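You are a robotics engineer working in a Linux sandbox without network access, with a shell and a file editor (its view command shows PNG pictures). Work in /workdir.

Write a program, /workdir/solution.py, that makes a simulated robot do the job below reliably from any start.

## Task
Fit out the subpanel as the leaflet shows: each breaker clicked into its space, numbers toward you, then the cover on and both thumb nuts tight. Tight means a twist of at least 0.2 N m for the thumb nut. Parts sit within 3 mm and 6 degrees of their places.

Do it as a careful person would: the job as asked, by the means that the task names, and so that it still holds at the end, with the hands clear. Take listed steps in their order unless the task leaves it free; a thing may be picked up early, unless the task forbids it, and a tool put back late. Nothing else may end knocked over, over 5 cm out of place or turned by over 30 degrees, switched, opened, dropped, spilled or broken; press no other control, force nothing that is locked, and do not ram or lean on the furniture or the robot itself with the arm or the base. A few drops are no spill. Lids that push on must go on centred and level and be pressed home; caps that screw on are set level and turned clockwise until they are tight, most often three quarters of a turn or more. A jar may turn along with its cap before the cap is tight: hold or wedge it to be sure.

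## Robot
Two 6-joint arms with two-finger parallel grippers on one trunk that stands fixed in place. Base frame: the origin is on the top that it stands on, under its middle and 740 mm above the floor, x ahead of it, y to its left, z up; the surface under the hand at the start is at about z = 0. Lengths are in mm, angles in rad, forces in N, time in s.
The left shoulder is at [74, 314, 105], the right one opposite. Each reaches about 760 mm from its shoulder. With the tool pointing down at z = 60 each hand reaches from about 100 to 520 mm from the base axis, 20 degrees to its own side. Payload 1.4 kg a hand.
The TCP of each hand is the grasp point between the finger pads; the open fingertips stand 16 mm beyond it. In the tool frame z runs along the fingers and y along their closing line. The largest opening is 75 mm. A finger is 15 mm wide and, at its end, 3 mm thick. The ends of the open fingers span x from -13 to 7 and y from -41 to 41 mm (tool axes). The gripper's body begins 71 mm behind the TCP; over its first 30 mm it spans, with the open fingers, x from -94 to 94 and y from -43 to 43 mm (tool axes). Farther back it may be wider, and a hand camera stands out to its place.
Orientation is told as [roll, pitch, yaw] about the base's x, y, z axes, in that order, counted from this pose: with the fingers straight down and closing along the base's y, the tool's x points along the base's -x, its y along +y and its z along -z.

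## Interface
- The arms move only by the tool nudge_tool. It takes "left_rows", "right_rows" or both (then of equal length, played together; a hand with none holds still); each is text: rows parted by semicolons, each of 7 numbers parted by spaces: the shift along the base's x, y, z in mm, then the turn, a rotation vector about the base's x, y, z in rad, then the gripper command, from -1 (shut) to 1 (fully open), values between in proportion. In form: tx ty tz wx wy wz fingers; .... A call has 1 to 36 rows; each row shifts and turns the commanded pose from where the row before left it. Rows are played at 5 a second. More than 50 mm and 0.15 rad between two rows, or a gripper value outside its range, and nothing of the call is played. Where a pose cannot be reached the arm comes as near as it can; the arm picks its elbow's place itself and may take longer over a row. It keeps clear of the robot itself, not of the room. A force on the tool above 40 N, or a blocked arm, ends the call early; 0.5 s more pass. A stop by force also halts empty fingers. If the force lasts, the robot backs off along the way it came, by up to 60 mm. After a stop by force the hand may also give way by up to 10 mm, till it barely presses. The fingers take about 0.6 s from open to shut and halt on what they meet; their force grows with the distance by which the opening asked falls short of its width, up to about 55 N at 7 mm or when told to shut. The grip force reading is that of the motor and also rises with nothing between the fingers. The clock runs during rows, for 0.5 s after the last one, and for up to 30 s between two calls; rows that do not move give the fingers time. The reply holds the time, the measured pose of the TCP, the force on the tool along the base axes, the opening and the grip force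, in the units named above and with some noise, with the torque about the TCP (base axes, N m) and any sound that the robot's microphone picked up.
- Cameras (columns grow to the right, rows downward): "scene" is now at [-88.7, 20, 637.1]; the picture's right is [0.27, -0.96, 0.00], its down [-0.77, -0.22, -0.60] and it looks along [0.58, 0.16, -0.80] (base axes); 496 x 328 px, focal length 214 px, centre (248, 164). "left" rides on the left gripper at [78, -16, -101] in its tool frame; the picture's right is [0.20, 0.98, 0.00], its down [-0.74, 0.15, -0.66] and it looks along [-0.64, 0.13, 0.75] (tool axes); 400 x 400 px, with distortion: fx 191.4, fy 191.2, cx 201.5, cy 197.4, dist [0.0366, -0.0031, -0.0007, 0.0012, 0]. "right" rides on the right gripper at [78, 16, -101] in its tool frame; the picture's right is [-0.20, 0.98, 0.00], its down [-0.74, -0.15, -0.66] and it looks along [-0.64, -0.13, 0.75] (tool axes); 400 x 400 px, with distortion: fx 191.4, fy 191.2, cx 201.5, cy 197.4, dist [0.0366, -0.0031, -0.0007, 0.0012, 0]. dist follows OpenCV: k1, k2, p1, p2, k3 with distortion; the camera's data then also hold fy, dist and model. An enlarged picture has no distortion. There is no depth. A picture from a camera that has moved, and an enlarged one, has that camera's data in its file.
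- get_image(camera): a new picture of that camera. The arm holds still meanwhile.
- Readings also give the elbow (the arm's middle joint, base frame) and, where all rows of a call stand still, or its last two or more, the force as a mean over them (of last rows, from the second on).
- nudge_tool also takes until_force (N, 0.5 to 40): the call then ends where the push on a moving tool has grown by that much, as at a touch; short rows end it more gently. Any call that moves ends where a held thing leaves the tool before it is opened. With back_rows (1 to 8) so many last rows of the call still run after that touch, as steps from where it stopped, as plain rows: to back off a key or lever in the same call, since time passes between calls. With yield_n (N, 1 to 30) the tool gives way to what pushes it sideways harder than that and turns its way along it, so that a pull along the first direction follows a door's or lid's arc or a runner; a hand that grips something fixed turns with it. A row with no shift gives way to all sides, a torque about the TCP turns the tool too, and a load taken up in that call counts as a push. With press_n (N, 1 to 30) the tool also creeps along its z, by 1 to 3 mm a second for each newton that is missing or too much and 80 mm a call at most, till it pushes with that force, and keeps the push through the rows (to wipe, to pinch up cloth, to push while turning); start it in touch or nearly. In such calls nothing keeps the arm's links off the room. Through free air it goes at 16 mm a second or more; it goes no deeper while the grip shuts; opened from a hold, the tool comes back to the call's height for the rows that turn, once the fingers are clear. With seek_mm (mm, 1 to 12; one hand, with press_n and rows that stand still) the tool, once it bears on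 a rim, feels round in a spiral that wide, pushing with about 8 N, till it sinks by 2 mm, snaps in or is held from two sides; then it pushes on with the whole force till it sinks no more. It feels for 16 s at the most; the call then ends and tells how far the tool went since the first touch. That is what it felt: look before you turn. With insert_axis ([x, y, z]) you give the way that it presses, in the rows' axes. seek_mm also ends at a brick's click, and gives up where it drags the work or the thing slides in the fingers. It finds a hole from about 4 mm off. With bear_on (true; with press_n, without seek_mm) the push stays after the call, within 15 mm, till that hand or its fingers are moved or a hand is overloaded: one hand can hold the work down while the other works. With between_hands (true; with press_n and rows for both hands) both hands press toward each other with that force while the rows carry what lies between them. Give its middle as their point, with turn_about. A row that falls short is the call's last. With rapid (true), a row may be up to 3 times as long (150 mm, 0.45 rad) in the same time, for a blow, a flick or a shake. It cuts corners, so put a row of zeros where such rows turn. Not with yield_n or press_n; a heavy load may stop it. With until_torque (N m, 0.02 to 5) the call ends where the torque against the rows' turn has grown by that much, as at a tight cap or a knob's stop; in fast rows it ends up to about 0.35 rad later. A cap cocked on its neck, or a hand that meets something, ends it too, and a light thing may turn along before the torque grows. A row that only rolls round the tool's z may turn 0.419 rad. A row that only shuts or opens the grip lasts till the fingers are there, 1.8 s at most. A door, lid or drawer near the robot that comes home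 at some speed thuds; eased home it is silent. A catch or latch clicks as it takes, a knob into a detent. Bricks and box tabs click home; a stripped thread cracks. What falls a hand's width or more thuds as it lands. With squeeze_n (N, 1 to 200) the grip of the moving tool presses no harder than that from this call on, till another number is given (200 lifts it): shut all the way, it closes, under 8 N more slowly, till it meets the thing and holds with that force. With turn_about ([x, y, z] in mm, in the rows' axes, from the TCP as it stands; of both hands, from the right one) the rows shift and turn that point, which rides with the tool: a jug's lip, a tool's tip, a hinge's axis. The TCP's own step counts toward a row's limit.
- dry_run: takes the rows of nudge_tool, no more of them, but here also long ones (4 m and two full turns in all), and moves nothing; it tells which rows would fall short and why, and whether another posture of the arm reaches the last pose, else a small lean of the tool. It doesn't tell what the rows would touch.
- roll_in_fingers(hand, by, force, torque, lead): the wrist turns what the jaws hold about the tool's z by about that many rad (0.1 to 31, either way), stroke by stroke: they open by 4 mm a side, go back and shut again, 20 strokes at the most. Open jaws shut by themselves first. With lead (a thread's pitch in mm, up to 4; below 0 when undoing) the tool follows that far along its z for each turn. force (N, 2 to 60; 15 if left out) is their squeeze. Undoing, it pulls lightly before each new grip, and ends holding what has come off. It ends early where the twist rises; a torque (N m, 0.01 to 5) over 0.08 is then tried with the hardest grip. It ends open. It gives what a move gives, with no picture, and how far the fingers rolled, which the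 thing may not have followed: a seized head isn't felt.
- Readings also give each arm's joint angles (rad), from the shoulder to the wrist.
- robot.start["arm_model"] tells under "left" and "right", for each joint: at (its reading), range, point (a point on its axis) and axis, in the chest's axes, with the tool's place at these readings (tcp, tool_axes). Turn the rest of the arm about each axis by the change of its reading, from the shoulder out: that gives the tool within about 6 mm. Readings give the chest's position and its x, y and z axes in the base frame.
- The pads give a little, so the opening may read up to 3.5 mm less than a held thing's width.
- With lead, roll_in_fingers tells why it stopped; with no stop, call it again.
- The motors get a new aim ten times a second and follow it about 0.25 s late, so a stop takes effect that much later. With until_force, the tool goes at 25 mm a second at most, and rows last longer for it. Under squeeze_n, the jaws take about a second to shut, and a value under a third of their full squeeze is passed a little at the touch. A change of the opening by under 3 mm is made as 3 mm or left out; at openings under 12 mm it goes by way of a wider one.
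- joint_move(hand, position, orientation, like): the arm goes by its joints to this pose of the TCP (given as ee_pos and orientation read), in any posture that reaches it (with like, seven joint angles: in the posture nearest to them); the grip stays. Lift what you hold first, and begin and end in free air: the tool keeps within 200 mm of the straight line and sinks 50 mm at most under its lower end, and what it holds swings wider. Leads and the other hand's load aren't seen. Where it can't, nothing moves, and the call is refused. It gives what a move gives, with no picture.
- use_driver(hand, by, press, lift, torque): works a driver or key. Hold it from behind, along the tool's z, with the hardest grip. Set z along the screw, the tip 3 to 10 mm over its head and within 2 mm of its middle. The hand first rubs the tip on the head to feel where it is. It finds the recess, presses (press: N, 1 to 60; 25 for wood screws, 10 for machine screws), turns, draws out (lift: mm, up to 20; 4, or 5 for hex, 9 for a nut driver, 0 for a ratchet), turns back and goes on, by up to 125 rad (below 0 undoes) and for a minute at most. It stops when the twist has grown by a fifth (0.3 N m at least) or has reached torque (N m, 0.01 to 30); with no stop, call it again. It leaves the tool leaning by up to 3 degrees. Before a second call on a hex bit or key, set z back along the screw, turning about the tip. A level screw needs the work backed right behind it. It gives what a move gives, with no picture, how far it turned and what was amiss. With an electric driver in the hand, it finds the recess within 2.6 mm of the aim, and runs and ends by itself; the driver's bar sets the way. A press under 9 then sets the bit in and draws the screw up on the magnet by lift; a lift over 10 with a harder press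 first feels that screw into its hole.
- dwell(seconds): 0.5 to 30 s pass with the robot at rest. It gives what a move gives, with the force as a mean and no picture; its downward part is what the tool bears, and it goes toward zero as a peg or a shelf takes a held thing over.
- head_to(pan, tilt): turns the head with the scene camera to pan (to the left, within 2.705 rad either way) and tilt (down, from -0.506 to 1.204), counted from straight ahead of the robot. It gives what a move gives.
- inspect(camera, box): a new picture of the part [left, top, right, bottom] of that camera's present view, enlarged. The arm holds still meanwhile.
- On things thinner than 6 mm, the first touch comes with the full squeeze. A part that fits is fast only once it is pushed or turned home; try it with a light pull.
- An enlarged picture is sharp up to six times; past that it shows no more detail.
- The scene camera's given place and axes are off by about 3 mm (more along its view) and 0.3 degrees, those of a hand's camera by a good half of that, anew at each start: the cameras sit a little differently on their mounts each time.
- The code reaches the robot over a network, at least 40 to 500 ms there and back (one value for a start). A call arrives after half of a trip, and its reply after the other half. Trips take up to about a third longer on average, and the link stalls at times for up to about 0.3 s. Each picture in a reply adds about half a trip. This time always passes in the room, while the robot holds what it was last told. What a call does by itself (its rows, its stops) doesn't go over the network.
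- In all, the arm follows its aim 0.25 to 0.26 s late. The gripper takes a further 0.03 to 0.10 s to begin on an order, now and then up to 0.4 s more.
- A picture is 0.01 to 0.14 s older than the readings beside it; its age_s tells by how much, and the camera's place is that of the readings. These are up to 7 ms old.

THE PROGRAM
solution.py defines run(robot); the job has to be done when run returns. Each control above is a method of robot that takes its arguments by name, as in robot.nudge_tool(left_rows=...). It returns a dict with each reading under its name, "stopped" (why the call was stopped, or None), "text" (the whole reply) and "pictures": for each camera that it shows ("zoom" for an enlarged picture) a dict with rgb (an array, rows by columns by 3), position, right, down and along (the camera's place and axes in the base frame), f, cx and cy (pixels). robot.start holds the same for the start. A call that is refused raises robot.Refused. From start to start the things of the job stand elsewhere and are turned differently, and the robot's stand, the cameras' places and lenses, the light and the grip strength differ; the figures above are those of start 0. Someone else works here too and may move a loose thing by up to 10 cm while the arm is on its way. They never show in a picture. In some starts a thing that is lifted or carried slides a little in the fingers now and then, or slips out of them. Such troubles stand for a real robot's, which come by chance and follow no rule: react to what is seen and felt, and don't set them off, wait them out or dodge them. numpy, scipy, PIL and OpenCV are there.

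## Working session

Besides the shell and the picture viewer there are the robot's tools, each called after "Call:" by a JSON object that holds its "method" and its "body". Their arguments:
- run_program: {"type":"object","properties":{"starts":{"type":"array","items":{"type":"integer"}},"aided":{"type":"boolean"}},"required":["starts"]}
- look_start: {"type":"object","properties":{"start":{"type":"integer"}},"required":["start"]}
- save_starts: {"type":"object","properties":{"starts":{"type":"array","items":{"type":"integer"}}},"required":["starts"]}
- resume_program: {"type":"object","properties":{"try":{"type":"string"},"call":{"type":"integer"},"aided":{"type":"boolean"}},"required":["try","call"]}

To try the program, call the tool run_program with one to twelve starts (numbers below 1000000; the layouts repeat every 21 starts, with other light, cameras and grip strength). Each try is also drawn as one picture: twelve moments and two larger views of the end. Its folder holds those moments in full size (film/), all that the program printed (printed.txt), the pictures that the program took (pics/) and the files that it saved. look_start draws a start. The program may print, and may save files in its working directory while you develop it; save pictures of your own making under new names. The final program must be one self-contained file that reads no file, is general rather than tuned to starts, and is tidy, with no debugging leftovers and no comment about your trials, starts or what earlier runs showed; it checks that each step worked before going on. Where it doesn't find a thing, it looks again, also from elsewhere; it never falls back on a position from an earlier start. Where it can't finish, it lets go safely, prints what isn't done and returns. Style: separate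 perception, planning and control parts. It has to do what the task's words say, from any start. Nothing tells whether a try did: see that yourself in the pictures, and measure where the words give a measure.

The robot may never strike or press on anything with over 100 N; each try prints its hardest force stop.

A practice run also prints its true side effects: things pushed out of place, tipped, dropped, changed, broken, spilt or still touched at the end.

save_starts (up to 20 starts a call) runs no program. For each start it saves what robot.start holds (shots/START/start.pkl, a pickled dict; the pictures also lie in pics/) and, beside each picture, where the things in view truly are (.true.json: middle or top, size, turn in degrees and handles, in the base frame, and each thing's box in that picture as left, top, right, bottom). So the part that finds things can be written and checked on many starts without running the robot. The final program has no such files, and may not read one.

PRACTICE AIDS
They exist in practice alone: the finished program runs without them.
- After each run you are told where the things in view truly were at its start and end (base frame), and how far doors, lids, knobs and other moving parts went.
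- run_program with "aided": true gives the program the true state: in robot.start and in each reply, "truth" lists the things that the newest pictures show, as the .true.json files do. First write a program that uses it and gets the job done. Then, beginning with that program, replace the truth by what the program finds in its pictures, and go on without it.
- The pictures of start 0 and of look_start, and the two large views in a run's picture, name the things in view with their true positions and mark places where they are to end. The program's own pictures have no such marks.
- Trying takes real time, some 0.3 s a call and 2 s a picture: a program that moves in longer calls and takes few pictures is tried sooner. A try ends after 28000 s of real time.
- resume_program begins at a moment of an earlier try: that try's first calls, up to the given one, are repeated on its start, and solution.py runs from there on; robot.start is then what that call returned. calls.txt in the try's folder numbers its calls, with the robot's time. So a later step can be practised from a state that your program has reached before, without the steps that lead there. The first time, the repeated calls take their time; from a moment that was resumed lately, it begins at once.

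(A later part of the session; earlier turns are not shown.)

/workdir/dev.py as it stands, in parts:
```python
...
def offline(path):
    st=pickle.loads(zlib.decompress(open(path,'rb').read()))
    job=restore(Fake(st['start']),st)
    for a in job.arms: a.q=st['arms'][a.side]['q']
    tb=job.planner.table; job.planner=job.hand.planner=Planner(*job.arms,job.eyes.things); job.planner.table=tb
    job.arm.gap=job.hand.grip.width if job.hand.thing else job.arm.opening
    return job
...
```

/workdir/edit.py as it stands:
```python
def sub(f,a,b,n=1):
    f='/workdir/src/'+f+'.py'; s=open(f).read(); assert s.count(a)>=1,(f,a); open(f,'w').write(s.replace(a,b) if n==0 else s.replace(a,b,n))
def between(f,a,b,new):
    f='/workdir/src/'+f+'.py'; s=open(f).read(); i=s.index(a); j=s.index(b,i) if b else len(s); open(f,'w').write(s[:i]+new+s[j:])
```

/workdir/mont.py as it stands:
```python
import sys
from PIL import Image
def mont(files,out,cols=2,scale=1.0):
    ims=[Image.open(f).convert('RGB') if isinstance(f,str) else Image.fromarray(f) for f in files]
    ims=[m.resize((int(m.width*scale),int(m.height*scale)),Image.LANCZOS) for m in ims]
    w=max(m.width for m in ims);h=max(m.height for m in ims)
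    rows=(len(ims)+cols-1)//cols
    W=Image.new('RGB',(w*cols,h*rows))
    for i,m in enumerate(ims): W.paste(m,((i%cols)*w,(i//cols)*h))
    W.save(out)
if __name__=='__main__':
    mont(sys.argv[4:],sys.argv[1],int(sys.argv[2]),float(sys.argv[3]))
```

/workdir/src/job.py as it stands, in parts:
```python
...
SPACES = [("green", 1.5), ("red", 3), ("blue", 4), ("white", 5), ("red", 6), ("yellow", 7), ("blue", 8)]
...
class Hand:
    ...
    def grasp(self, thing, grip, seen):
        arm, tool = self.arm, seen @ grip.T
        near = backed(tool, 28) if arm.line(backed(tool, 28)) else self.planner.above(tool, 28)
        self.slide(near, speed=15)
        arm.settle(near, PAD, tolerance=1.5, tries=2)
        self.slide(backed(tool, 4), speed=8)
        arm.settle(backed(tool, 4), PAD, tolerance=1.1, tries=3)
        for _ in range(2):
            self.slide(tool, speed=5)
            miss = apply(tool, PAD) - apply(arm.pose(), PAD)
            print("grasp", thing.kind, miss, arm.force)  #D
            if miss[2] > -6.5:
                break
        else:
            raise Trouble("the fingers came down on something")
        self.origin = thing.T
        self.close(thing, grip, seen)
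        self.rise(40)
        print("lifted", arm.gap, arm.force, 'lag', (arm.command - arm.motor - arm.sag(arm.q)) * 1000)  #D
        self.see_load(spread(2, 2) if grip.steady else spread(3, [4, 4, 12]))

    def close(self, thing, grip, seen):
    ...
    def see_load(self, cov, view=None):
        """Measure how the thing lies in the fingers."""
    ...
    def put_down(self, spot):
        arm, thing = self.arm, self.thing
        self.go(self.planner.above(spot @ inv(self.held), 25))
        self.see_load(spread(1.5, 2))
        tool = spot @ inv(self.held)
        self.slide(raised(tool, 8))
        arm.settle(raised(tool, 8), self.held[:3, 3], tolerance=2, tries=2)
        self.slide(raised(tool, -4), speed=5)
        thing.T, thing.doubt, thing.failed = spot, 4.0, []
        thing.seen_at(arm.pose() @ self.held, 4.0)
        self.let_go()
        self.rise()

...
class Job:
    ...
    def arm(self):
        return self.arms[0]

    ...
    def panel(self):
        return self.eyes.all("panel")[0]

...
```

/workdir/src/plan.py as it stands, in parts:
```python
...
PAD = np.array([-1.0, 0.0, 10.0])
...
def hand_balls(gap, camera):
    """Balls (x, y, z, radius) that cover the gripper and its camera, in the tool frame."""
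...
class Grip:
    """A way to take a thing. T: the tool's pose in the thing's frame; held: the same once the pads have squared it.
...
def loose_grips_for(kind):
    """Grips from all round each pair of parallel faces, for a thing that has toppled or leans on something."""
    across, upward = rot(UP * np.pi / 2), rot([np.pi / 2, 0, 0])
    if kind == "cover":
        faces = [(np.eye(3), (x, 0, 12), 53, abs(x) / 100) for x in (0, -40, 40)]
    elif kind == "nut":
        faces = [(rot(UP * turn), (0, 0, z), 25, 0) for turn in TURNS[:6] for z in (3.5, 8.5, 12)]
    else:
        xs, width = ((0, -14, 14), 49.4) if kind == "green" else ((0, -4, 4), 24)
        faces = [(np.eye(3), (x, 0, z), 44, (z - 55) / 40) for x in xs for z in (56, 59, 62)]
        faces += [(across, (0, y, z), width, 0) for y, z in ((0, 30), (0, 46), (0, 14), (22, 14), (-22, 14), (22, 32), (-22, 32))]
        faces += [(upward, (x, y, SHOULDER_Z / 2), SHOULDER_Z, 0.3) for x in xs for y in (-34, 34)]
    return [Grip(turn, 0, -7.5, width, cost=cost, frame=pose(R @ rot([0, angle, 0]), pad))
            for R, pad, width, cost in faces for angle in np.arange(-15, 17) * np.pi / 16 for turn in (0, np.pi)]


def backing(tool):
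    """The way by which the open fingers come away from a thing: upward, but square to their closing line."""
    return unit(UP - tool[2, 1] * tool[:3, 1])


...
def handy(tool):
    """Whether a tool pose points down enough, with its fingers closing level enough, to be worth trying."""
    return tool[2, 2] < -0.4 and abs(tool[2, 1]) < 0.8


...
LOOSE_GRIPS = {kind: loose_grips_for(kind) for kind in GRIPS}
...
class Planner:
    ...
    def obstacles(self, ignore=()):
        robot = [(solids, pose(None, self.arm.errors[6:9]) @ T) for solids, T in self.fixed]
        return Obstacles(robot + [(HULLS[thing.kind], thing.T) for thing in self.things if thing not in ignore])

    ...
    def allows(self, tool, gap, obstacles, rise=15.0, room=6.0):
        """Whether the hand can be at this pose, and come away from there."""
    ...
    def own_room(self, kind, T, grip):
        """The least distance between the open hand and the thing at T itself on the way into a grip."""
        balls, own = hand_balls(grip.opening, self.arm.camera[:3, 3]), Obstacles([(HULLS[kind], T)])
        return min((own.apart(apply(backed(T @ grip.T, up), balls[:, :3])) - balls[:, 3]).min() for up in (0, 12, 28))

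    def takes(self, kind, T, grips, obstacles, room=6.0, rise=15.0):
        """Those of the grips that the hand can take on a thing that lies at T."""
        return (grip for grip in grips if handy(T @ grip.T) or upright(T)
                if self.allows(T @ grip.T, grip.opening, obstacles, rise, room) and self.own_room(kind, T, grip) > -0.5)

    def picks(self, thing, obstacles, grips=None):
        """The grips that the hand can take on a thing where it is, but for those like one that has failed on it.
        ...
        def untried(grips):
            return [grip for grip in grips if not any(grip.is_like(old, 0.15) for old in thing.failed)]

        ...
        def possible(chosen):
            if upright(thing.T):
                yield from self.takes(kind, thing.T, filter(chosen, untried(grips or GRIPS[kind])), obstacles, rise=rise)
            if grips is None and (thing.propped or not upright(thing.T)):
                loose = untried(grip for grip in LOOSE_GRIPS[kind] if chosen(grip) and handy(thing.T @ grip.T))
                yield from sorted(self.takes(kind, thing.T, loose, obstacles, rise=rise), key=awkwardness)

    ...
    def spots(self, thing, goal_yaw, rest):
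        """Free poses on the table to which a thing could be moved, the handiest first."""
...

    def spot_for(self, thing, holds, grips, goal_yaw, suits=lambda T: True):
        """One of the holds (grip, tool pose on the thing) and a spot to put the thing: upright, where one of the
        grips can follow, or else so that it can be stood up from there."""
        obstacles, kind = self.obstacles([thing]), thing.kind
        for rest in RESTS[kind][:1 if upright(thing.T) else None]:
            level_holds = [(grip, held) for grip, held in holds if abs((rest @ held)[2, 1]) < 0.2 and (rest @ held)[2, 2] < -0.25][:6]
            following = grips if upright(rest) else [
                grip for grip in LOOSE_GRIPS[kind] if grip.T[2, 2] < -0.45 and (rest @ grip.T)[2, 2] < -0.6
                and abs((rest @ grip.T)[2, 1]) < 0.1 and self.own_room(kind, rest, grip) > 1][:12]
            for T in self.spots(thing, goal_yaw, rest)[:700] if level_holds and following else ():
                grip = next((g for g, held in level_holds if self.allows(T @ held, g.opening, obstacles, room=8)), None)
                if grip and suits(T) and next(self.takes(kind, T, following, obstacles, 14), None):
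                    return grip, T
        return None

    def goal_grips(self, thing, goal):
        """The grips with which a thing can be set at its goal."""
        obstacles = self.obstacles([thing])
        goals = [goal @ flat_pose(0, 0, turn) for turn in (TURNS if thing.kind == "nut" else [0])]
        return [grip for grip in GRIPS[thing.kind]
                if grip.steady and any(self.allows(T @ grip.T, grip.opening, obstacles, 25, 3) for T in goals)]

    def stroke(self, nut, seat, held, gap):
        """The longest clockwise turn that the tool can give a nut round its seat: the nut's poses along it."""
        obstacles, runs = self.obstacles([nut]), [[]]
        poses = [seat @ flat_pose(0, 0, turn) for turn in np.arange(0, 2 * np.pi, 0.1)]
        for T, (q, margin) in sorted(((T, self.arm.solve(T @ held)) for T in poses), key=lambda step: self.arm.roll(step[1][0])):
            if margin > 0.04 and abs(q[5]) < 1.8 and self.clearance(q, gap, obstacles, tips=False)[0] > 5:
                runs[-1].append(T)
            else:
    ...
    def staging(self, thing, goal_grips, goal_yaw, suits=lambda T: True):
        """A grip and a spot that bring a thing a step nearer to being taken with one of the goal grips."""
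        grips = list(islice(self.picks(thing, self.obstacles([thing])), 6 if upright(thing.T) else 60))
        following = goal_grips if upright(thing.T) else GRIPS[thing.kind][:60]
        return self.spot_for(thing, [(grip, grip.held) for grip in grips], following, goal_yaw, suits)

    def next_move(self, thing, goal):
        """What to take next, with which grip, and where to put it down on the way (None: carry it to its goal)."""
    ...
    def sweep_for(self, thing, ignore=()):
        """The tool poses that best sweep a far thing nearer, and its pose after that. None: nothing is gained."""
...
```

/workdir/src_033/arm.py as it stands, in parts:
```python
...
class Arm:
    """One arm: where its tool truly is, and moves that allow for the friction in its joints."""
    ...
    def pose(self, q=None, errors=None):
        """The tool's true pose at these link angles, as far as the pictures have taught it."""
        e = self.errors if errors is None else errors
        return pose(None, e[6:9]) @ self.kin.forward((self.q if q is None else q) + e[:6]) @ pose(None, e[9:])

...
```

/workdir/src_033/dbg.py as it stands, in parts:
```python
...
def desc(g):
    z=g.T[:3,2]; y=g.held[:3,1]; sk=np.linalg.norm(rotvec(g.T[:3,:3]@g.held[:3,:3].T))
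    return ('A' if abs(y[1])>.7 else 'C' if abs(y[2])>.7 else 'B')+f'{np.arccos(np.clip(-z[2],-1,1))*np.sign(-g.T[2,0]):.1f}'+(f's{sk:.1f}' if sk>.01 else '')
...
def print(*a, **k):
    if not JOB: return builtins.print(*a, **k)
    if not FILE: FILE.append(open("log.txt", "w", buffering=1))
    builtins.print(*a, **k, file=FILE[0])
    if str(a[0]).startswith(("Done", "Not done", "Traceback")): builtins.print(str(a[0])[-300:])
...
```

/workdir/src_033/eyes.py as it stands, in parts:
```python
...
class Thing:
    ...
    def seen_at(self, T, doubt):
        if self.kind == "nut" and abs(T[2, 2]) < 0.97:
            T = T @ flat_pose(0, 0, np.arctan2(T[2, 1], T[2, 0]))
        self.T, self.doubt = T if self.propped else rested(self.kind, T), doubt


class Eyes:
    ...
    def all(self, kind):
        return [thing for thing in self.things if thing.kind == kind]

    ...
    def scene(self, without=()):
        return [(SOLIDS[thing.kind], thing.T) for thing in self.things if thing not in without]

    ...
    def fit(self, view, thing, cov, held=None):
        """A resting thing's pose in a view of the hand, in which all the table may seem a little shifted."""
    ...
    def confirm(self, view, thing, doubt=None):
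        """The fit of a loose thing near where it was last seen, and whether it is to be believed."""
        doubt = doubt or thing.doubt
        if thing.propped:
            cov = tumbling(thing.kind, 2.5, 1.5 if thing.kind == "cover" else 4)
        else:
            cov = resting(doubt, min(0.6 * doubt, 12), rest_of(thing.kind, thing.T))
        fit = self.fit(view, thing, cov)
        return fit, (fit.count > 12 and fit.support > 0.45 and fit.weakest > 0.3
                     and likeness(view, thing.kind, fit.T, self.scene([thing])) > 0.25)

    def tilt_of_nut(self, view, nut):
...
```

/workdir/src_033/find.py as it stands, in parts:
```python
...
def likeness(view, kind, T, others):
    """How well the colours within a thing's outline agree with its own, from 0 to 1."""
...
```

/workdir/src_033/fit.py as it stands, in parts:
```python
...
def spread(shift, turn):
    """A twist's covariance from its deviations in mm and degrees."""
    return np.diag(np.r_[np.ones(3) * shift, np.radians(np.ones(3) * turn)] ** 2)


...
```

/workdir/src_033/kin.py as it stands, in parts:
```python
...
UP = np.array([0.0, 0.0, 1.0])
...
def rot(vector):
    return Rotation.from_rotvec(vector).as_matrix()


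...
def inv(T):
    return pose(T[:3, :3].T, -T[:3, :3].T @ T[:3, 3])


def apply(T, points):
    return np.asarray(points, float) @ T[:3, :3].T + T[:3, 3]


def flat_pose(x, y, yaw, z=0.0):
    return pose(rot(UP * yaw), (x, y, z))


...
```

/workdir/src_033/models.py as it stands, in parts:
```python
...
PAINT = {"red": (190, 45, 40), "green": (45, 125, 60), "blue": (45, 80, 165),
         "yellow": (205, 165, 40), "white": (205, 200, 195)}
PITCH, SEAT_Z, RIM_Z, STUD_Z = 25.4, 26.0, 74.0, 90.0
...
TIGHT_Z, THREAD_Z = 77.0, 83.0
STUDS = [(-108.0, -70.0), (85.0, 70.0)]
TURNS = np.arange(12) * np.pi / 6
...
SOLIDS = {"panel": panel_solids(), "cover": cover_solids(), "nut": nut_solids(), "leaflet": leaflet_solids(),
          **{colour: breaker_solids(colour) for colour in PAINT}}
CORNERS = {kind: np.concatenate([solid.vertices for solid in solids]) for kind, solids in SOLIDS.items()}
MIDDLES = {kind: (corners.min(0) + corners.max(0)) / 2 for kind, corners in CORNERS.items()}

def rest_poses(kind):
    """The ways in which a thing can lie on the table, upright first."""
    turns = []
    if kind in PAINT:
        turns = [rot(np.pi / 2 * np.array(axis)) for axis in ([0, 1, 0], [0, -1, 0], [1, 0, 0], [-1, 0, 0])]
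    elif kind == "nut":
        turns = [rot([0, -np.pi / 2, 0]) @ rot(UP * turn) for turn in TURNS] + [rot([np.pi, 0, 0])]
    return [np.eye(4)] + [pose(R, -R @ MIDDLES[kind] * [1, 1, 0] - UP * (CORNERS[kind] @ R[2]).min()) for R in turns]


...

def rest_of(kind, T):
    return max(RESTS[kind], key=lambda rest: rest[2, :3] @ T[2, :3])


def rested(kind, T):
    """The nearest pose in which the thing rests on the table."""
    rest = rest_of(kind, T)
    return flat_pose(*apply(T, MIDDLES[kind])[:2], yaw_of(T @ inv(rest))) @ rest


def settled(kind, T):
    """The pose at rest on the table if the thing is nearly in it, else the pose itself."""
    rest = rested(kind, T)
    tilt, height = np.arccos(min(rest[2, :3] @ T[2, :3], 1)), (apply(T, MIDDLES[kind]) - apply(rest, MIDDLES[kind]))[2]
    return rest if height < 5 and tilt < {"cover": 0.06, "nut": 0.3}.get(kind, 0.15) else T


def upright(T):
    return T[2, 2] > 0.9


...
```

```bash
cd /workdir; cat dev.py; echo ------; cat t9.py; echo ------; cat t25.py; nproc; free -g; grep -n "look nut\|^tilt" runs/037_start8/log.txt | tail -12 | cut -c1-250;  grep -n "look nut\|^tilt\|^grasp nut\|^gap" runs/037_start10/log.txt | head -24 | cut -c1-250
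```

```text
import json, glob, pickle, os, sys
from PIL import Image
def load_src(*names):
    for n in names: exec(compile(open(f'/workdir/src/{n}.py').read(),f'src/{n}.py','exec'),globals())
load_src('kin','cam')

from mont import mont
def lv(path):
    d=json.load(open(path.replace('.png','.json'))); d['rgb']=np.array(Image.open(path).convert('RGB')); return View(d)
def truth(s):
    out={}
    for t in json.load(open(f'/workdir/shots/{s%21}/pics/000_scene.true.json'))['things']:
        out.setdefault(t['name'],[]).append(flat_pose(t['centre'][0],t['centre'][1],np.radians(t['yaw'])))
    return out
def ortho(v,T,z,xr,yr,k=3,grid=20):
    xs=np.arange(xr[0],xr[1],1/k); ys=np.arange(yr[1],yr[0],-1/k)
    X,Y=np.meshgrid(xs,ys); P=apply(T,np.stack([X,Y,np.full_like(X,z)],-1))
    uv=v.project(P).astype(np.float32)
    im=cv2.remap(v.rgb,uv[...,0],uv[...,1],cv2.INTER_CUBIC)
    if grid:
        for x in range(int(np.ceil(xr[0]/grid))*grid,xr[1],grid):
            c=int((x-xr[0])*k); cv2.line(im,(c,0),(c,8),(0,255,0)); cv2.putText(im,str(x),(c-8,18),0,0.33,(0,255,0))
        for y in range(int(np.ceil(yr[0]/grid))*grid,yr[1],grid):
            c=int((yr[1]-y)*k); cv2.line(im,(0,c),(8,c),(0,255,0)); cv2.putText(im,str(y),(10,c+3),0,0.33,(0,255,0))
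    return im
load_src('fit','models','dbg','find','fallen','eyes','arm','plan','job','harness')
def draw(v,o,T,k=2,im=None):
    im=cv2.resize(v.rgb,None,fx=k,fy=k,interpolation=cv2.INTER_CUBIC) if im is None else im
    if len(o)==0: return im
    uv=o.project(T)[0]; n,f,w=o.match(T,2.5); miss=np.abs(((f-uv)*n).sum(1))
    for p,a,m in zip(uv,w,miss):
        cv2.circle(im,tuple(np.round(((p+.5)*k-.5)*4).astype(int)),4,(0,255,0) if a>.3 and m<1 else (255,255,0) if a>.3 else (255,0,255),-1,cv2.LINE_AA,2)
    return im
CAM_IN_TOOL={'left':pose(rot(np.radians([-34.4,-27.96,74.7])),(78.0,-16.3,-100.5)),'right':pose(rot(np.radians([-29.53,-36.22,96.83])),(77.6,15.9,-101.4))}
class Fake:
    class Refused(Exception): pass
    def __init__(s,start): s.start=start
def offline(path):
    st=pickle.loads(zlib.decompress(open(path,'rb').read()))
    job=restore(Fake(st['start']),st)
    for a in job.arms: a.q=st['arms'][a.side]['q']
    tb=job.planner.table; job.planner=job.hand.planner=Planner(*job.arms,job.eyes.things); job.planner.table=tb
    job.arm.gap=job.hand.grip.width if job.hand.thing else job.arm.opening
    return job
def at_picture(job,path):
    v=lv(path); a=job.arm
    a.q=a.kin.inverse(v.T@inv(a.camera))[0]; v.T=a.pose()@a.camera
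    if job.hand.thing: job.hand.thing.T=a.pose()@job.hand.held
    return job.eyes.prepared(v)
------
from t5 import *
def drawmap(pl,th,extra=()):
    im=np.full((600,600,3),255,np.uint8)
    f=lambda p:np.round(np.c_[380-np.asarray(p)[:,1]*.45,500-np.asarray(p)[:,0]*.45]).astype(np.int32)
    g=GRID[::3,::3].reshape(-1,2); 
    for p in f(g[pl.on_table(g)>0]): cv2.circle(im,tuple(p),1,(220,200,170),-1)
    for sol,T in pl.fixed+[(HULLS[t.kind],t.T) for t in th]:
        for s in sol: cv2.polylines(im,[cv2.convexHull(f(apply(T,s.vertices)))],True,(0,0,0))
    for T,k in extra: cv2.polylines(im,[cv2.convexHull(f(apply(T,HULLS[k][0].vertices)))],True,(255,0,0))
    return im
if __name__=='__main__':
    ims=[]
    for s in sys.argv[1:]:
        arm,pl,th,P=setup(int(s))
        th[:]=[t for t in th if t.kind not in PAINT]; t=th[1]; ex=[]; T0=t.T
        for i in range(4):
            t0=time.time(); m=pl.next_move(t,P@pose(None,(0,0,RIM_Z)))
            if m: break
            d=pl.drag_for(t); T,sh=d; pt=apply(inv(t.T)@T,[0,0,17])[:2]; L_=np.linalg.norm(sh); print(s,pt,sh,time.time()-t0); t.T=dragged(t.T,pt*[1.1,0],sh[:2]/L_,L_-10)[-1]; ex.append((t.T,'cover'))
        t.T=T0
        ims.append(drawmap(pl,th,ex))
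    Image.fromarray(np.hstack(ims)).save('pics/m.png')
------
from dev import *
import glob
for s in (4,25,46,67):
    f=sorted(glob.glob(f'runs/034_start{s}/state_seek_*.pkl'),key=lambda f:int(f.split('_')[-1][:-4]))[2]
    job=offline(f); pl,arm=job.planner,job.arm; t=job.eyes.gone[0]; job.eyes.things.append(t)
    job.eyes.things[:]=[x for x in job.eyes.things if x.kind not in PAINT or x is t]
    arm.least_bend=0.03; ob=pl.obstacles([t]); base=arm.kin.base+arm.errors[6:9]
    print(s,t.T[:2,3],np.degrees(yaw_of(t.T)),arm.errors[:6]*1000,arm.errors[6:],'r',np.linalg.norm((t.T[:3,3]-base)[:2]))
    for side,hook in product((1,),(-0.4,-0.3,-0.2,-0.1,0)):
        reach=next((T for T in pl.fences(t,side,hook) if arm.solve(T)[1]>0.05),None)
        tool=next((T for T in pl.fences(t,side,hook) if pl.allows(T,FENCE_GAP,ob)),None)
        def r(T):
            if T is None: return None
            rim=footprint('yellow',t.T)-apply(T,FENCE); k=(rim@T[:3,0]).argmin()
            return '%.0f lean %.2f z %.0f clear %.1f past corner %.1f'%(np.linalg.norm((apply(T,FENCE)-base)[:2]),np.arccos(-T[2,2]),T[2,3],pl.clearance(arm.solve(T)[0],FENCE_GAP,ob,tips=False)[0],-rim[k]@unit(T[:3,2]*[1,1,0]))
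        print('  ',hook,r(reach),'|',r(tool))
    print(pl.sweep_for(t) is not None)
    if s!=4: continue
    for hook in (-0.4,-0.3,-0.25):
        tool=next((T for T in pl.fences(t,1,hook) if pl.allows(T,FENCE_GAP,ob)),None)
        for inward,bend in product((0.2,0.35,0.5),(0.0015,0.003,0.005)):
            tools=sweeping(tool,1,inward,bend); path,m=zip(*(arm.solve(T) for T in tools)); c=pl.clearance(path,FENCE_GAP,ob,tips=False)
            n=np.argmin([*(np.array(m)>0.03),False]); n2=np.argmin([*(c>5),False])
            paths=np.array([swept('yellow',t.T,tools,*o) for o in ((0,-.07),(0,.07),(6,0))])
            print('  ',hook,inward,bend,n,n2,[np.linalg.norm(p[[8,16,24,36],:2,3]-base[:2],axis=1).round() for p in paths])
2
               total        used        free      shared  buff/cache   available
Mem:               3           0           3           0           0           3
Swap:              0           0           0
588:tilt 0.70/116/0.0 0.44/113/1.0 0.45/150/-1.0 0.54/108/-0.1 0.79/87/0.0 0.57/127/-0.1 0.51/126/0.2 0.49/124/-0.2 0.45/138/0.0 0.41/127/0.1 0.54/127/0.1 0.46/113/-0.0 0.46/101/-0.1 0.39/112/-0.1 0.42/100/0.1
589:look nut 0.71 0.69 110 True [-0.3 -0.3  0.  -0.1  0.3 -0. ]
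591:tilt 0.80/193/0.0 0.35/200/1.0 0.36/260/-1.0 0.55/198/0.1 0.79/200/0.0 0.36/193/0.1 0.39/178/0.3 0.38/192/-0.1 0.23/217/-0.2 0.42/234/-0.0 0.54/245/-0.0 0.32/255/-0.1 0.31/231/-0.2 0.42/147/0.1 0.36/165/-0.1
592:look nut 0.79 0.78 193 False [ 1.4 -0.   0.1  0.1  0.2  0.1]
600:tilt 0.80/83/0.0 0.43/114/1.0 0.44/154/-1.0 0.53/110/-0.1 0.71/116/0.0 0.60/87/-0.1 0.50/123/0.1 0.47/126/-0.2 0.44/139/0.0 0.46/133/0.2 0.55/125/0.1 0.45/117/-0.1 0.47/101/-0.1 0.47/104/-0.1 0.44/101/0.1
601:look nut 0.74 0.77 108 True [-0.4  1.1 -0.1  0.4  0.4 -0. ]
607:tilt 0.78/137/-0.0 0.39/167/1.0 0.28/226/-1.0 0.37/158/0.1 0.76/142/0.0 0.39/159/0.1 0.37/219/-0.1 0.34/198/0.1 0.33/126/0.1 0.37/172/0.2 0.53/126/-0.0 0.30/164/-0.0 0.37/169/0.0 0.50/141/-0.1 0.30/170/-0.0
608:look nut 0.76 0.75 146 True [-4.5  0.1 -0.   0.1  0.   0. ]
631:tilt 0.79/137/-0.0 0.29/193/1.0 0.40/222/-1.0 0.82/127/-0.0 0.35/110/0.0 0.44/214/-0.0 0.44/127/0.1 0.42/226/0.0 0.39/161/0.0 0.61/174/0.1 0.39/166/0.1 0.37/177/0.1 0.52/182/-0.1 0.38/183/-0.0 0.77/142/0.0
632:look nut 0.82 0.84 110 True [-2.6  0.1  0.1 -0.2  0.1  0. ]
638:tilt 0.82/197/-0.0 0.43/200/1.0 0.41/279/-1.0 0.81/192/-0.0 0.53/206/0.0 0.40/177/0.3 0.40/147/-0.2 0.32/240/-0.1 0.44/248/-0.0 0.56/240/0.0 0.34/222/-0.1 0.35/207/-0.2 0.38/205/0.1 0.35/188/0.0 0.68/196/0.0
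639:look nut 0.84 0.86 193 False [ 1.3  0.   0.   0.1 -0.1  0.1]
388:look nut 0.87 0.89 201 True [-1.2 -2.   3.1 -0.3  0.4  1.3]
391:grasp nut [-0.4  1.1 -2. ] [ 1.  -3.1  0.3]
397:tilt 0.79/117/-0.0 0.49/122/1.0 0.42/140/-1.0 0.52/103/-0.2 0.44/124/0.0 0.36/138/-0.0 0.37/133/-0.1 0.51/144/0.0 0.39/139/0.2 0.43/128/0.2 0.41/83/-0.0 0.46/109/0.1 0.50/118/-0.1 0.78/117/-0.0 0.76/115/-0.0
398:look nut 0.72 0.74 115 True [ 1.5 -0.9 -1.2 -0.3 -0.5 -0. ]
400:tilt 0.81/195/-0.0 0.35/200/1.0 0.34/270/-1.0 0.33/173/-0.1 0.42/193/-0.3 0.32/217/0.0 0.31/240/0.0 0.52/258/0.0 0.32/235/-0.1 0.32/231/-0.2 0.36/215/-0.1 0.33/179/-0.1 0.36/190/0.0 0.81/192/-0.0 0.48/182/0.1
401:look nut 0.8 0.74 193 True [ 3.6  0.  -0.1 -0.  -0.7 -0. ]
403:grasp nut [ 0.4 -1.3  1.7] [-1.3 -0.4  3.5]
408:tilt 0.15/195/-0.0 0.13/201/1.0 0.13/253/-1.0 0.10/203/0.0 0.13/198/0.1 0.25/218/-0.1 0.15/218/0.0 0.14/229/0.1 0.13/226/0.1 0.14/221/0.0 0.19/233/-0.0 0.21/181/-0.2 0.22/186/0.1 0.15/218/0.1 0.11/191/0.1
409:look nut 0.34 0.31 187 False [-0.8 10.3 -0.6 -1.6 -0.3 -0.1]
418:tilt 0.83/113/-0.0 0.53/111/1.0 0.51/138/-0.9 0.52/108/0.0 0.42/116/-0.0 0.40/136/-0.0 0.36/127/-0.1 0.44/138/0.3 0.42/123/-0.2 0.44/118/-0.2 0.47/143/0.0 0.50/107/0.1 0.47/92/-0.0 0.80/112/-0.0 0.49/106/0.2
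419:look nut 0.81 0.75 111 True [-0.9  1.5 -0.3  0.4  0.2 -0. ]
421:tilt 0.76/197/-0.0 0.37/200/1.0 0.37/261/-1.0 0.36/178/-0.0 0.41/147/-0.1 0.29/220/0.0 0.33/243/-0.0 0.50/252/0.0 0.35/234/-0.2 0.34/216/-0.2 0.37/134/-0.1 0.33/172/-0.1 0.37/189/0.2 0.77/211/-0.0 0.56/198/0.0
422:look nut 0.75 0.7 192 False [ 2.8 -0.  -0.1 -0.  -0.7  0. ]
431:tilt 0.81/104/-0.0 0.50/112/1.0 0.49/154/-1.0 0.50/106/-0.1 0.40/109/-0.0 0.43/126/0.1 0.37/132/-0.1 0.52/142/0.1 0.42/120/-0.2 0.44/117/0.2 0.39/120/0.0 0.48/112/-0.1 0.59/110/0.0 0.81/104/-0.0 0.46/112/0.0
432:look nut 0.78 0.69 111 True [ 1.3  0.1 -0.6 -0.1 -0.5 -0. ]
434:tilt 0.80/195/-0.0 0.40/203/1.0 0.36/268/-1.0 0.36/167/-0.0 0.41/176/-0.1 0.37/213/-0.1 0.34/249/-0.0 0.52/256/0.0 0.33/231/-0.2 0.33/220/-0.1 0.42/165/-0.0 0.37/179/-0.2 0.39/214/0.2 0.80/196/-0.0 0.54/179/0.0
435:look nut 0.78 0.73 193 True [ 2.6  0.  -0.2 -0.  -0.5 -0. ]
437:grasp nut [ 0.1 -0.3  1.1] [-0.7 -0.4  2.9]
442:tilt 0.78/205/-0.0 0.36/218/1.0 0.36/248/-1.0 0.26/183/-0.0 0.31/127/-0.1 0.26/233/-0.0 0.26/219/-0.1 0.30/211/-0.1 0.25/232/0.1 0.32/214/-0.0 0.38/137/0.1 0.35/190/-0.1 0.34/178/-0.2 0.79/199/-0.0 0.24/197/-0.2
443:look nut 0.75 0.78 222 False [ 2.5  0.  -0.3 -0.2 -0.5 -0. ]
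451:tilt 0.81/112/-0.0 0.53/114/1.0 0.51/137/-1.0 0.50/110/0.1 0.40/125/-0.0 0.43/109/0.1 0.39/122/-0.1 0.55/143/0.0 0.36/139/0.1 0.47/117/-0.2 0.48/134/0.0 0.55/79/-0.2 0.50/115/-0.2 0.82/103/-0.0 0.81/104/-0.0
452:look nut 0.8 0.75 102 True [ 0.9  0.7 -0.9  0.3 -0.5 -0. ]
454:tilt 0.81/192/-0.0 0.35/202/1.0 0.35/258/-1.0 0.37/182/0.1 0.44/135/-0.2 0.28/217/-0.1 0.30/220/-0.0 0.55/268/0.0 0.34/225/-0.2 0.31/209/-0.1 0.36/141/0.1 0.34/170/-0.2 0.43/193/0.1 0.81/197/-0.0 0.43/184/0.1
455:look nut 0.82 0.8 193 True [ 2.7  0.  -0.1  0.  -0.8  0.1]
```

```bash
cd /workdir; sed -n 399,409p runs/037_start10/log.txt | cut -c1-160; sed -n 436,443p runs/037_start10/log.txt | cut -c1-160; cat t5.py; cat src/kin.py | sed -n 1,70p; ls runs/037_start10/pics | wc -l; ls runs/037_start10/pics | tail -5
```

```text
move nut A-1.0 [224.   -4.9  12.6] 
tilt 0.81/195/-0.0 0.35/200/1.0 0.34/270/-1.0 0.33/173/-0.1 0.42/193/-0.3 0.32/217/0.0 0.31/240/0.0 0.52/258/0.0 0.32/235/-0.1 0.32/231/-0.2 0.36/215/-0.1 0.33/
look nut 0.8 0.74 193 True [ 3.6  0.  -0.1 -0.  -0.7 -0. ]
move nut A-1.0 [224.   -4.9  12.6] 
grasp nut [ 0.4 -1.3  1.7] [-1.3 -0.4  3.5]
lifted 24.8 [-0.3  0.1 -3.5] lag [ -8.6 -25.   -7.6   9.4  -9.   -3.6]
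in hand 0.84 0.8 173 [ 0.1 -0.2  1.9 -0.  -1.6 16.4]
in hand 0.86 0.77 154 [-0.1  0.  -0.1  0.1  0.2 -0.9]
move nut A-1.0 [224.   -4.9  12.6] 
tilt 0.15/195/-0.0 0.13/201/1.0 0.13/253/-1.0 0.10/203/0.0 0.13/198/0.1 0.25/218/-0.1 0.15/218/0.0 0.14/229/0.1 0.13/226/0.1 0.14/221/0.0 0.19/233/-0.0 0.21/181
look nut 0.34 0.31 187 False [-0.8 10.3 -0.6 -1.6 -0.3 -0.1]
move nut A-1.0 [226.9  -2.   12.6] 
grasp nut [ 0.1 -0.3  1.1] [-0.7 -0.4  2.9]
lifted 24.8 [ 0.  -0.5 -3.5] lag [ -4.9 -23.3  -7.7   9.5   6.1  -5. ]
in hand 0.87 0.86 172 [ 0.5 -0.3  1.2 -0.2 -1.5 11.5]
in hand 0.85 0.79 159 [-0.2  0.1 -0.2  0.3  0.2  0.3]
move nut A-1.0 [226.9  -2.   12.6] 
tilt 0.78/205/-0.0 0.36/218/1.0 0.36/248/-1.0 0.26/183/-0.0 0.31/127/-0.1 0.26/233/-0.0 0.26/219/-0.1 0.30/211/-0.1 0.25/232/0.1 0.32/214/-0.0 0.38/137/0.1 0.35
look nut 0.75 0.78 222 False [ 2.5  0.  -0.3 -0.2 -0.5 -0. ]
from dev import *
import time
names={'kitchen subpanel':'panel','panel cover':'cover','thumb nut':'nut','subpanel leaflet':'leaflet'}
class Th:
    def __init__(s,k,T): s.kind,s.T,s.fitted,s.failed=k,T,False,[]
class R: pass
ORDER=[("green",1.5),("red",3),("blue",4),("white",5),("red",6),("yellow",7),("blue",8)]
def setup(s):
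    r=R(); r.start=pickle.load(open(f'shots/{s}/start.pkl','rb'))
    th=[Thing(names.get(k,k.split()[0]),T,3) for k,v in truth(s).items() for T in v]; P=th[0].T
    arms=sorted([Arm(r,x) for x in('left','right')],key=lambda a:np.linalg.norm(a.kin.base-P[:3,3]))
    arms[1].q=np.array([-0.7,-1.0,1.7,1.3,np.pi/2,0]); arm=arms[0]; pl=Planner(arm,arms[1],th)
    v=View(r.start['pictures']['scene']); v.shades=shades(v.blurred(.7))
    pl.table=table_outline([v],[t.T[:2,3] for t in th]+[(60,300),(60,-300),(0,0)])
    return arm,pl,th,P
def desc(g):
    z=g.T[:3,2]; y=g.held[:3,1]; sk=np.linalg.norm(rotvec(g.T[:3,:3]@g.held[:3,:3].T))
    return ('A' if abs(y[1])>.7 else 'B')+f'{np.arccos(-z[2])*np.sign(-g.T[2,0]):.1f}'+(f's{sk:.1f}' if sk>.01 else '')
if __name__=='__main__':
  for s in [int(a) for a in sys.argv[1:]] or [s for s in range(20) if s!=16]:
    t0=time.time(); arm,pl,th,P=setup(s)
    jobs=[(k,pose(None,((n-4.5)*PITCH,0,SEAT_Z))) for k,n in ORDER]+[('cover',pose(None,(0,0,RIM_Z)))]+[('nut',pose(None,(x,y,77))) for x,y in STUDS]
    out=[]
    for k,L in jobs:
        t=min((t for t in th if t.kind==k and not t.fitted),key=lambda t:np.linalg.norm(arm.kin.base-t.T[:3,3])); G=P@L; o=k[:3]
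        for i in range(6):
            for arm.least_bend in (Arm.EASY_BEND,Arm.STRETCHED):
                m=pl.next_move(t,G); d=m is None and k=='cover' and pl.drag_for(t)
                if m or d: break
            if arm.least_bend<.1: o+=' !'
            if d:
                T,sh=d; pt=apply(inv(t.T)@T,[0,0,17])[:2]; L_=np.linalg.norm(sh); t.T=dragged(t.T,pt*[1.1,0],sh[:2]/L_,L_-10)[-1]; o+=f' drag{L_:.0f}/{np.arccos(-T[2,2]):.1f}'; continue
            if m is None: o+=' ???'; break
            o+=' '+('' if m[0] is t else m[0].kind[:3]+':')+desc(m[1])
            if m[2] is None: break
            m[0].T=m[2]
        out.append(o); t.T=G; t.fitted=True
    print(s,f'{time.time()-t0:.0f}s','|'.join(out),flush=True)
import numpy as np
from scipy.spatial.transform import Rotation

UP = np.array([0.0, 0.0, 1.0])
TOOL_DOWN = np.diag([-1.0, 1.0, -1.0])


def rot(vector):
    return Rotation.from_rotvec(vector).as_matrix()


def rotvec(matrix):
    return Rotation.from_matrix(matrix).as_rotvec()


def pose(rotation=None, position=(0.0, 0.0, 0.0)):
    T = np.eye(4)
    if rotation is not None:
        T[:3, :3] = rotation
    T[:3, 3] = position
    return T


def inv(T):
    return pose(T[:3, :3].T, -T[:3, :3].T @ T[:3, 3])


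def apply(T, points):
    return np.asarray(points, float) @ T[:3, :3].T + T[:3, 3]


def flat_pose(x, y, yaw, z=0.0):
    return pose(rot(UP * yaw), (x, y, z))


def yaw_of(T):
    return np.arctan2(T[1, 0], T[0, 0])


def level(T):
    return flat_pose(*T[:2, 3], yaw_of(T))


def wrap(angle):
    return (angle + np.pi) % (2 * np.pi) - np.pi


def in_parts(function, items, size):
    """A function of many items, worked out for so many at a time to spare memory."""
    return np.concatenate([function(items[first:first + size]) for first in range(0, len(items), size)])


class Kinematics:
    """Forward and inverse kinematics of one arm, as its motors read it."""

    JOINTS = [0, 1, 3, 4, 5, 6]

    def __init__(self, model, chest):
        at = np.array(model["at"])[self.JOINTS]
        self.limits = np.array(model["range"])[self.JOINTS]
        self.points = np.array(model["point"])[self.JOINTS] + chest
        self.axes = np.array(model["axis"])[self.JOINTS]
        self.axes /= np.linalg.norm(self.axes, axis=1)[:, None]
        tool = Rotation.from_matrix(np.array(model["tool_axes"]).T).as_matrix()
        self.tool = pose(tool, np.array(model["tcp"]) + chest)
        self.points, self.axes, self.tool = self.chain(-at)
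        self.base = self.points[0] * [1, 1, 0]
        self.signs = np.sign([self.axes[0, 2], self.axes[4, 0]])
        wrist = np.array([self.points[5, 0], self.points[4, 1], self.points[4, 2]])
        self.wrist = apply(inv(self.tool), wrist)
566
966_left.png
969_zoom.json
969_zoom.png
970_left.json
970_left.png
```

```bash
cd /workdir; cat > t26.py <<'E'
from dev import *
job=offline('runs/037_start10/state_seek_647.pkl'); pl,arm=job.planner,job.arm
job.eyes.things[:]=[t for t in job.eyes.things if t.kind in('leaflet',)]
ob=pl.obstacles(); base=arm.kin.base
def tilted(t):
    R=rot([0,-t,0]); return pose(R,-R@MIDDLES['nut']*[1,1,0]-UP*(CORNERS['nut']@R[2]).min())
for r in (300,400):
  for t in (0,0.3,0.73,np.pi/2,np.pi/2+.3,np.pi):
    for yaw in (0,np.pi/2,np.pi):
        T=flat_pose(base[0]+r,base[1],yaw)@tilted(t); out={}
        for g in LOOSE_GRIPS['nut']:
            tool=T@g.T
            if abs(g.T[1,1])>.99 and tool[2,2]<-.3 and pl.allows(tool,g.opening,ob) and pl.own_room('nut',T,g)>-.5:
                lean=np.degrees(np.arctan2(-tool[2,0],-tool[2,2])); z=round(apply(g.T,PAD)[2],1)
                out.setdefault(z,set()).add(round(lean))
        print(r,round(np.degrees(t)),round(np.degrees(yaw)),{z:(min(v),max(v)) for z,v in out.items()})
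E
python3 t26.py
```

```text
300 0 0 {np.float64(8.5): (-22, 45), np.float64(12.0): (-22, 45)}
300 0 90 {np.float64(8.5): (-34, 45), np.float64(12.0): (-34, 45)}
300 0 180 {np.float64(8.5): (-22, 45), np.float64(12.0): (-22, 45)}
300 17 0 {np.float64(8.5): (-17, 40), np.float64(12.0): (-17, 40)}
300 17 90 {np.float64(8.5): (-28, 40), np.float64(12.0): (-28, 40)}
300 17 180 {np.float64(8.5): (-17, 39), np.float64(12.0): (-17, 50)}
300 42 0 {np.float64(3.5): (-14, 8), np.float64(8.5): (-14, 42), np.float64(12.0): (-14, 42)}
300 42 90 {np.float64(3.5): (-14, 14), np.float64(8.5): (-37, 42), np.float64(12.0): (-37, 42)}
300 42 180 {np.float64(3.5): (-8, 14), np.float64(8.5): (-19, 48), np.float64(12.0): (-19, 48)}
300 90 0 {np.float64(3.5): (-23, 45), np.float64(8.5): (-23, 45), np.float64(12.0): (-23, 45)}
300 90 90 {np.float64(3.5): (-34, 45), np.float64(8.5): (-34, 45), np.float64(12.0): (-34, 45)}
300 90 180 {np.float64(3.5): (-22, 45), np.float64(8.5): (-22, 45), np.float64(12.0): (-22, 45)}
300 107 0 {np.float64(3.5): (-17, 51), np.float64(8.5): (-17, 51), np.float64(12.0): (-17, 40)}
300 107 90 {np.float64(3.5): (-40, 40), np.float64(8.5): (-28, 40), np.float64(12.0): (-28, 40)}
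300 107 180 {np.float64(3.5): (-17, 50), np.float64(8.5): (-17, 50), np.float64(12.0): (-17, 50)}
300 180 0 {np.float64(3.5): (-23, 45), np.float64(8.5): (-11, 11)}
300 180 90 {np.float64(3.5): (-34, 45), np.float64(8.5): (-11, 11)}
300 180 180 {np.float64(3.5): (-23, 45), np.float64(8.5): (-11, 11)}
400 0 0 {np.float64(8.5): (0, 45), np.float64(12.0): (0, 45)}
400 0 90 {np.float64(8.5): (-34, 45), np.float64(12.0): (-34, 45)}
400 0 180 {np.float64(8.5): (0, 45), np.float64(12.0): (0, 45)}
400 17 0 {np.float64(8.5): (-5, 40), np.float64(12.0): (-5, 40)}
400 17 90 {np.float64(8.5): (-28, 39), np.float64(12.0): (-28, 39)}
400 17 180 {np.float64(8.5): (-6, 39), np.float64(12.0): (-6, 50)}
400 42 0 {np.float64(3.5): (-3, 8), np.float64(8.5): (-3, 42), np.float64(12.0): (-3, 42)}
400 42 90 {np.float64(3.5): (-14, 14), np.float64(8.5): (-37, 48), np.float64(12.0): (-37, 48)}
400 42 180 {np.float64(3.5): (-8, 14), np.float64(8.5): (-8, 48), np.float64(12.0): (-8, 48)}
400 90 0 {np.float64(3.5): (0, 45), np.float64(8.5): (0, 45), np.float64(12.0): (0, 45)}
400 90 90 {np.float64(3.5): (-34, 45), np.float64(8.5): (-34, 45), np.float64(12.0): (-34, 45)}
400 90 180 {np.float64(3.5): (0, 45), np.float64(8.5): (0, 45), np.float64(12.0): (0, 45)}
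400 107 0 {np.float64(3.5): (-5, 51), np.float64(8.5): (-5, 51), np.float64(12.0): (-5, 40)}
400 107 90 {np.float64(3.5): (-39, 40), np.float64(8.5): (-28, 39), np.float64(12.0): (-28, 50)}
400 107 180 {np.float64(3.5): (-6, 50), np.float64(8.5): (-6, 50), np.float64(12.0): (-6, 50)}
400 180 0 {np.float64(3.5): (0, 45), np.float64(8.5): (0, 11)}
400 180 90 {np.float64(3.5): (-34, 45), np.float64(8.5): (-11, 11)}
400 180 180 {np.float64(3.5): (0, 45), np.float64(8.5): (0, 11)}
```

```bash
cd /workdir; cp -r src src_037; python3 - <<'E'
from edit import *
between('models','def rest_poses(kind):','def rest_of(kind, T):','''def lying(kind, R):
    """The pose in which a thing that is turned so touches the table, with its middle over the origin."""
    return pose(R, -R @ MIDDLES[kind] * [1, 1, 0] - UP * (CORNERS[kind] @ R[2]).min())


def tipped_nuts(*tilts):
    return [lying("nut", rot([0, -tilt, 0]) @ rot(UP * turn)) for tilt in tilts for turn in TURNS]


QUARTER_TURNS = [rot(np.pi / 2 * np.array(axis)) for axis in ([0, 1, 0], [0, -1, 0], [1, 0, 0], [-1, 0, 0])]

# The ways in which a thing lies on the table, and those in which it may be let go; the more upright, the earlier.
RESTS = {**{kind: [np.eye(4)] for kind in SOLIDS},
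         **{colour: [np.eye(4)] + [lying(colour, R) for R in QUARTER_TURNS] for colour in PAINT},
         "nut": [np.eye(4), *tipped_nuts(np.pi / 2), tipped_nuts(np.pi)[0]]}
RELEASES = {**RESTS, "nut": [np.eye(4), *tipped_nuts(0.2, 0.4, np.pi / 2, 1.75, 1.9), RESTS["nut"][-1]]}


''')
between('plan','    def spot_for(self','    def goal_grips(self','''    def spot_for(self, thing, holds, grips, goal_yaw, suits=lambda T: True):
        """One of the holds (grip, tool pose on the thing) and a spot to let the thing go: where it stands upright
        and one of the grips can follow, or else where it can be stood up further."""
        obstacles, kind = self.obstacles([thing]), thing.kind
        for release in RELEASES[kind][:1 if upright(thing.T) else None]:
            rest = rested(kind, release)
            level_holds = list(islice(((grip, held) for grip, held in holds if self.is_level(release @ held, grip)), 6))
            following = grips if upright(rest) else self.righting_grips(kind, rest) if level_holds else []
            for T in self.spots(thing, goal_yaw, release)[:700] if level_holds and following else ():
                grip = next((g for g, held in level_holds if self.allows(T @ held, g.opening, obstacles, room=8)), None)
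                if grip and suits(T) and next(self.takes(kind, rested(kind, T), following, obstacles, 14), None):
                    return grip, T
        return None

    def is_level(self, tool, grip):
        """Whether the fingers open about level in this pose, and the hand stays above the table."""
        if abs(tool[2, 1]) > 0.2 or tool[2, 2] > -0.25:
            return False
        balls = hand_balls(grip.opening, self.arm.camera[:3, 3])
        return (apply(tool, balls[:, :3])[:, 2] - balls[:, 3] > np.where(balls[:, 2] < -15, 8, 0)).all()

    def righting_grips(self, kind, rest):
        """Grips on a thing that has toppled with which the hand can tip it well toward upright."""
        steepest = -np.cos(np.arccos(rest[2, 2]) - 0.55)
        grips = (grip for grip in LOOSE_GRIPS[kind] if grip.T[2, 2] < steepest and (rest @ grip.T)[2, 2] < -0.6
                 and self.is_level(rest @ grip.T, grip) and self.own_room(kind, rest, grip) > 1)
        return list(islice(grips, 12))

''')
sub('plan','''        grips = list(islice(self.picks(thing, self.obstacles([thing])), 6 if upright(thing.T) else 60))
''','''        grips = list(islice(self.picks(thing, self.obstacles([thing])), 6 if upright(thing.T) else None))
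''')
sub('plan','''        faces = [(rot(UP * turn), (0, 0, z), 25, 0) for turn in TURNS[:6] for z in (3.5, 8.5, 12)]
''','''        faces = [(rot(UP * turn), (0, 0, z), 25, 0) for turn in TURNS[:6] for z in (3.5, 8.5, 12)]
        faces += [(upward, (0, 0, 8), 16, 0.5)]
''')
sub('job','''        thing.T, thing.doubt, thing.failed = spot, 4.0, []
        thing.seen_at(arm.pose() @ self.held, 4.0)
''','''        thing.T, thing.failed = settled(thing.kind, spot, 0.45), []
        thing.seen_at(arm.pose() @ self.held, 4.0 if np.allclose(spot[2, 2], 1) else 7.0)
''')
between('models','def settled(kind, T):','def upright(T):','''def settled(kind, T, most=None):
    """The pose at rest on the table if the thing is nearly in it (tilted by most at the most), else the pose itself."""
    rest = rested(kind, T)
    tilt, height = np.arccos(min(rest[2, :3] @ T[2, :3], 1)), (apply(T, MIDDLES[kind]) - apply(rest, MIDDLES[kind]))[2]
    return rest if height < 5 and tilt < (most or {"cover": 0.06, "nut": 0.3}.get(kind, 0.15)) else T


''')
sub('job','''        self.see_load(spread(2, 2) if grip.steady else spread(3, [4, 4, 12]))
''','''        self.see_load(spread(2, 2) if grip.steady else spread(3, [4, 4, 0.1 if thing.kind == "nut" else 12]))
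''')
sub('eyes','''        return fit, (fit.count > 12 and fit.support > 0.45 and fit.weakest > 0.3
                     and likeness(view, thing.kind, fit.T, self.scene([thing])) > 0.25)
''','''        if fit.count > 60 and fit.weakest > 0.62 and thing.kind == "nut":
            return fit, True
        return fit, (fit.count > 12 and fit.support > 0.45 and fit.weakest > 0.3
                     and likeness(view, thing.kind, fit.T, self.scene([thing])) > 0.25)
''')
E
cat > t27.py <<'E'
from dev import *
import time
def chain(job,t,goal,n=7):
    pl,arm=job.planner,job.arm; o=''
    for i in range(n):
        for arm.least_bend in (Arm.EASY_BEND,Arm.STRETCHED):
            m=pl.next_move(t,goal)
            if m: break
            sw=t.kind!='cover' and pl.sweep_for(t)
            if sw: break
        if not m and sw: t.T=sw[1]; o+=' sweep'; continue
        if m is None: return False,o+' ???(%d picks)'%len(list(islice(pl.picks(t,pl.obstacles([t])),200)))
        o+=' '+('' if m[0] is t else m[0].kind[:3]+':')+desc(m[1])+'/%.0f'%np.degrees(np.arccos(-(m[0].T@m[1].T)[2,2]))
        if m[2] is None: return True,o
        o+='>%.0f'%np.degrees(np.arccos(np.clip(m[2][2,2],-1,1))); m[0].T=rested(m[0].kind,m[2]); m[0].seen_at(m[0].T,3)
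    return False,o+' loop'
def goal_of(job,kind):
    P=job.panel.T
    return P@(flat_pose(*STUDS[0],0,THREAD_Z) if kind=='nut' else pose(None,(0,0,RIM_Z)) if kind=='cover' else pose(None,((SPACES[min(max(job.done-1,0),6)][1]-4.5)*PITCH,0,SEAT_Z)))
if __name__=='__main__':
  for f in ['2/state_seek_696','5/state_seek_1185','8/state_seek_907','10/state_seek_701','11/state_seek_721','13/state_seek_711','15/state_seek_778','7/state_seek_105']:
    job=offline('runs/037_start'+f+'.pkl'); t=job.eyes.gone.pop(0); job.eyes.things.append(t); t0=time.time()
    print(f,t.kind,apply(inv(job.panel.T)@t.T,MIDDLES[t.kind]).round(),round(np.degrees(np.arccos(t.T[2,2]))),chain(job,t,goal_of(job,t.kind)),'%.0fs'%(time.time()-t0),flush=True)
E
python3 t27.py
```

```text
2/state_seek_696 nut [236. 165.   8.] 180 (True, ' B-2.4/45>100 A-1.0/34>23 A0.2/10') 1s
5/state_seek_1185 nut [126. 240.  13.] 90 (False, ' ???(0 picks)') 1s
8/state_seek_907 nut [227.  56.  13.] 90 (True, ' A1.0/34>11 A0.2/10') 0s
10/state_seek_701 nut [210.  99.  13.] 90 (True, ' A-0.8/45>11 A0.2/10') 0s
11/state_seek_721 nut [  65. -120.    9.] 43 (False, ' ???(0 picks)') 1s
13/state_seek_711 nut [116. -13.  90.] 45 (False, ' ???(0 picks)') 1s
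15/state_seek_778 nut [133. 118.  10.] 72 (False, ' ???(0 picks)') 1s
7/state_seek_105 green [289. 147.  36.] 157 (False, ' ???(48 picks)') 3s
```

```bash
cd /workdir; python3 - <<'E'
from edit import *
sub('plan','''        for release in RELEASES[kind][:1 if upright(thing.T) else None]:
            rest = rested(kind, release)
''','''        for release in RELEASES[kind][:1] if upright(thing.T) else RELEASES[kind] + [lying(kind, thing.T[:3, :3])]:
            rest = settled(kind, release, 0.45)
''')
sub('plan','''self.takes(kind, rested(kind, T), following, obstacles, 14)''','''self.takes(kind, settled(kind, T, 0.45), following, obstacles, 14)''')
sub('plan','''def backing(tool):''','''def pinches(T):
    """Grips on a nut that take no heed of its tilt, which the closing fingers will change."""
    frame = inv(T) @ pose(None, [*apply(T, MIDDLES["nut"])[:2], apply(T, CORNERS["nut"])[:, 2].min()])
    return [Grip(turn, lean, 3.0, 22, cost=1.0, frame=frame) for lean in (0.15, -0.1, 0.4, -0.35, 0.6) for turn in np.arange(24) * np.pi / 12]


def backing(tool):''')
sub('plan','''                loose = untried(grip for grip in LOOSE_GRIPS[kind] if chosen(grip) and handy(thing.T @ grip.T))
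''','''                loose = LOOSE_GRIPS[kind] + (pinches(thing.T) if kind == "nut" else [])
                loose = untried(grip for grip in loose if chosen(grip) and handy(thing.T @ grip.T))
''')
E
sed -i 's/m\[0\].T=rested(m\[0\].kind,m\[2\])/m[0].T=settled(m[0].kind,m[2],0.45)/' t27.py; python3 t27.py
```

```text
2/state_seek_696 nut [236. 165.   8.] 180 (True, ' B-2.4/45>100 A-1.0/34>23 A0.2/10') 1s
5/state_seek_1185 nut [126. 240.  13.] 90 (True, ' C1.9/34>90 A1.0/34>11 A0.2/10') 1s
8/state_seek_907 nut [227.  56.  13.] 90 (True, ' A1.0/34>11 A0.2/10') 1s
10/state_seek_701 nut [210.  99.  13.] 90 (True, ' A-0.8/45>11 A0.2/10') 1s
11/state_seek_721 nut [  65. -120.    9.] 43 (True, ' A0.5/20>23 A0.2/10') 1s
13/state_seek_711 nut [116. -13.  90.] 45 (True, ' A0.7/6>23 B0.2/10') 1s
15/state_seek_778 nut [133. 118.  10.] 72 (True, ' C1.2/6>72 A-0.8/45>11 A0.2/10') 1s
7/state_seek_105 green [289. 147.  36.] 157 (True, ' B-2.7/2>157 B-1.8/56>90 C-1.6/56>90 A-0.8/45>0 A0.3/16>0 A0.2/10') 5s
```

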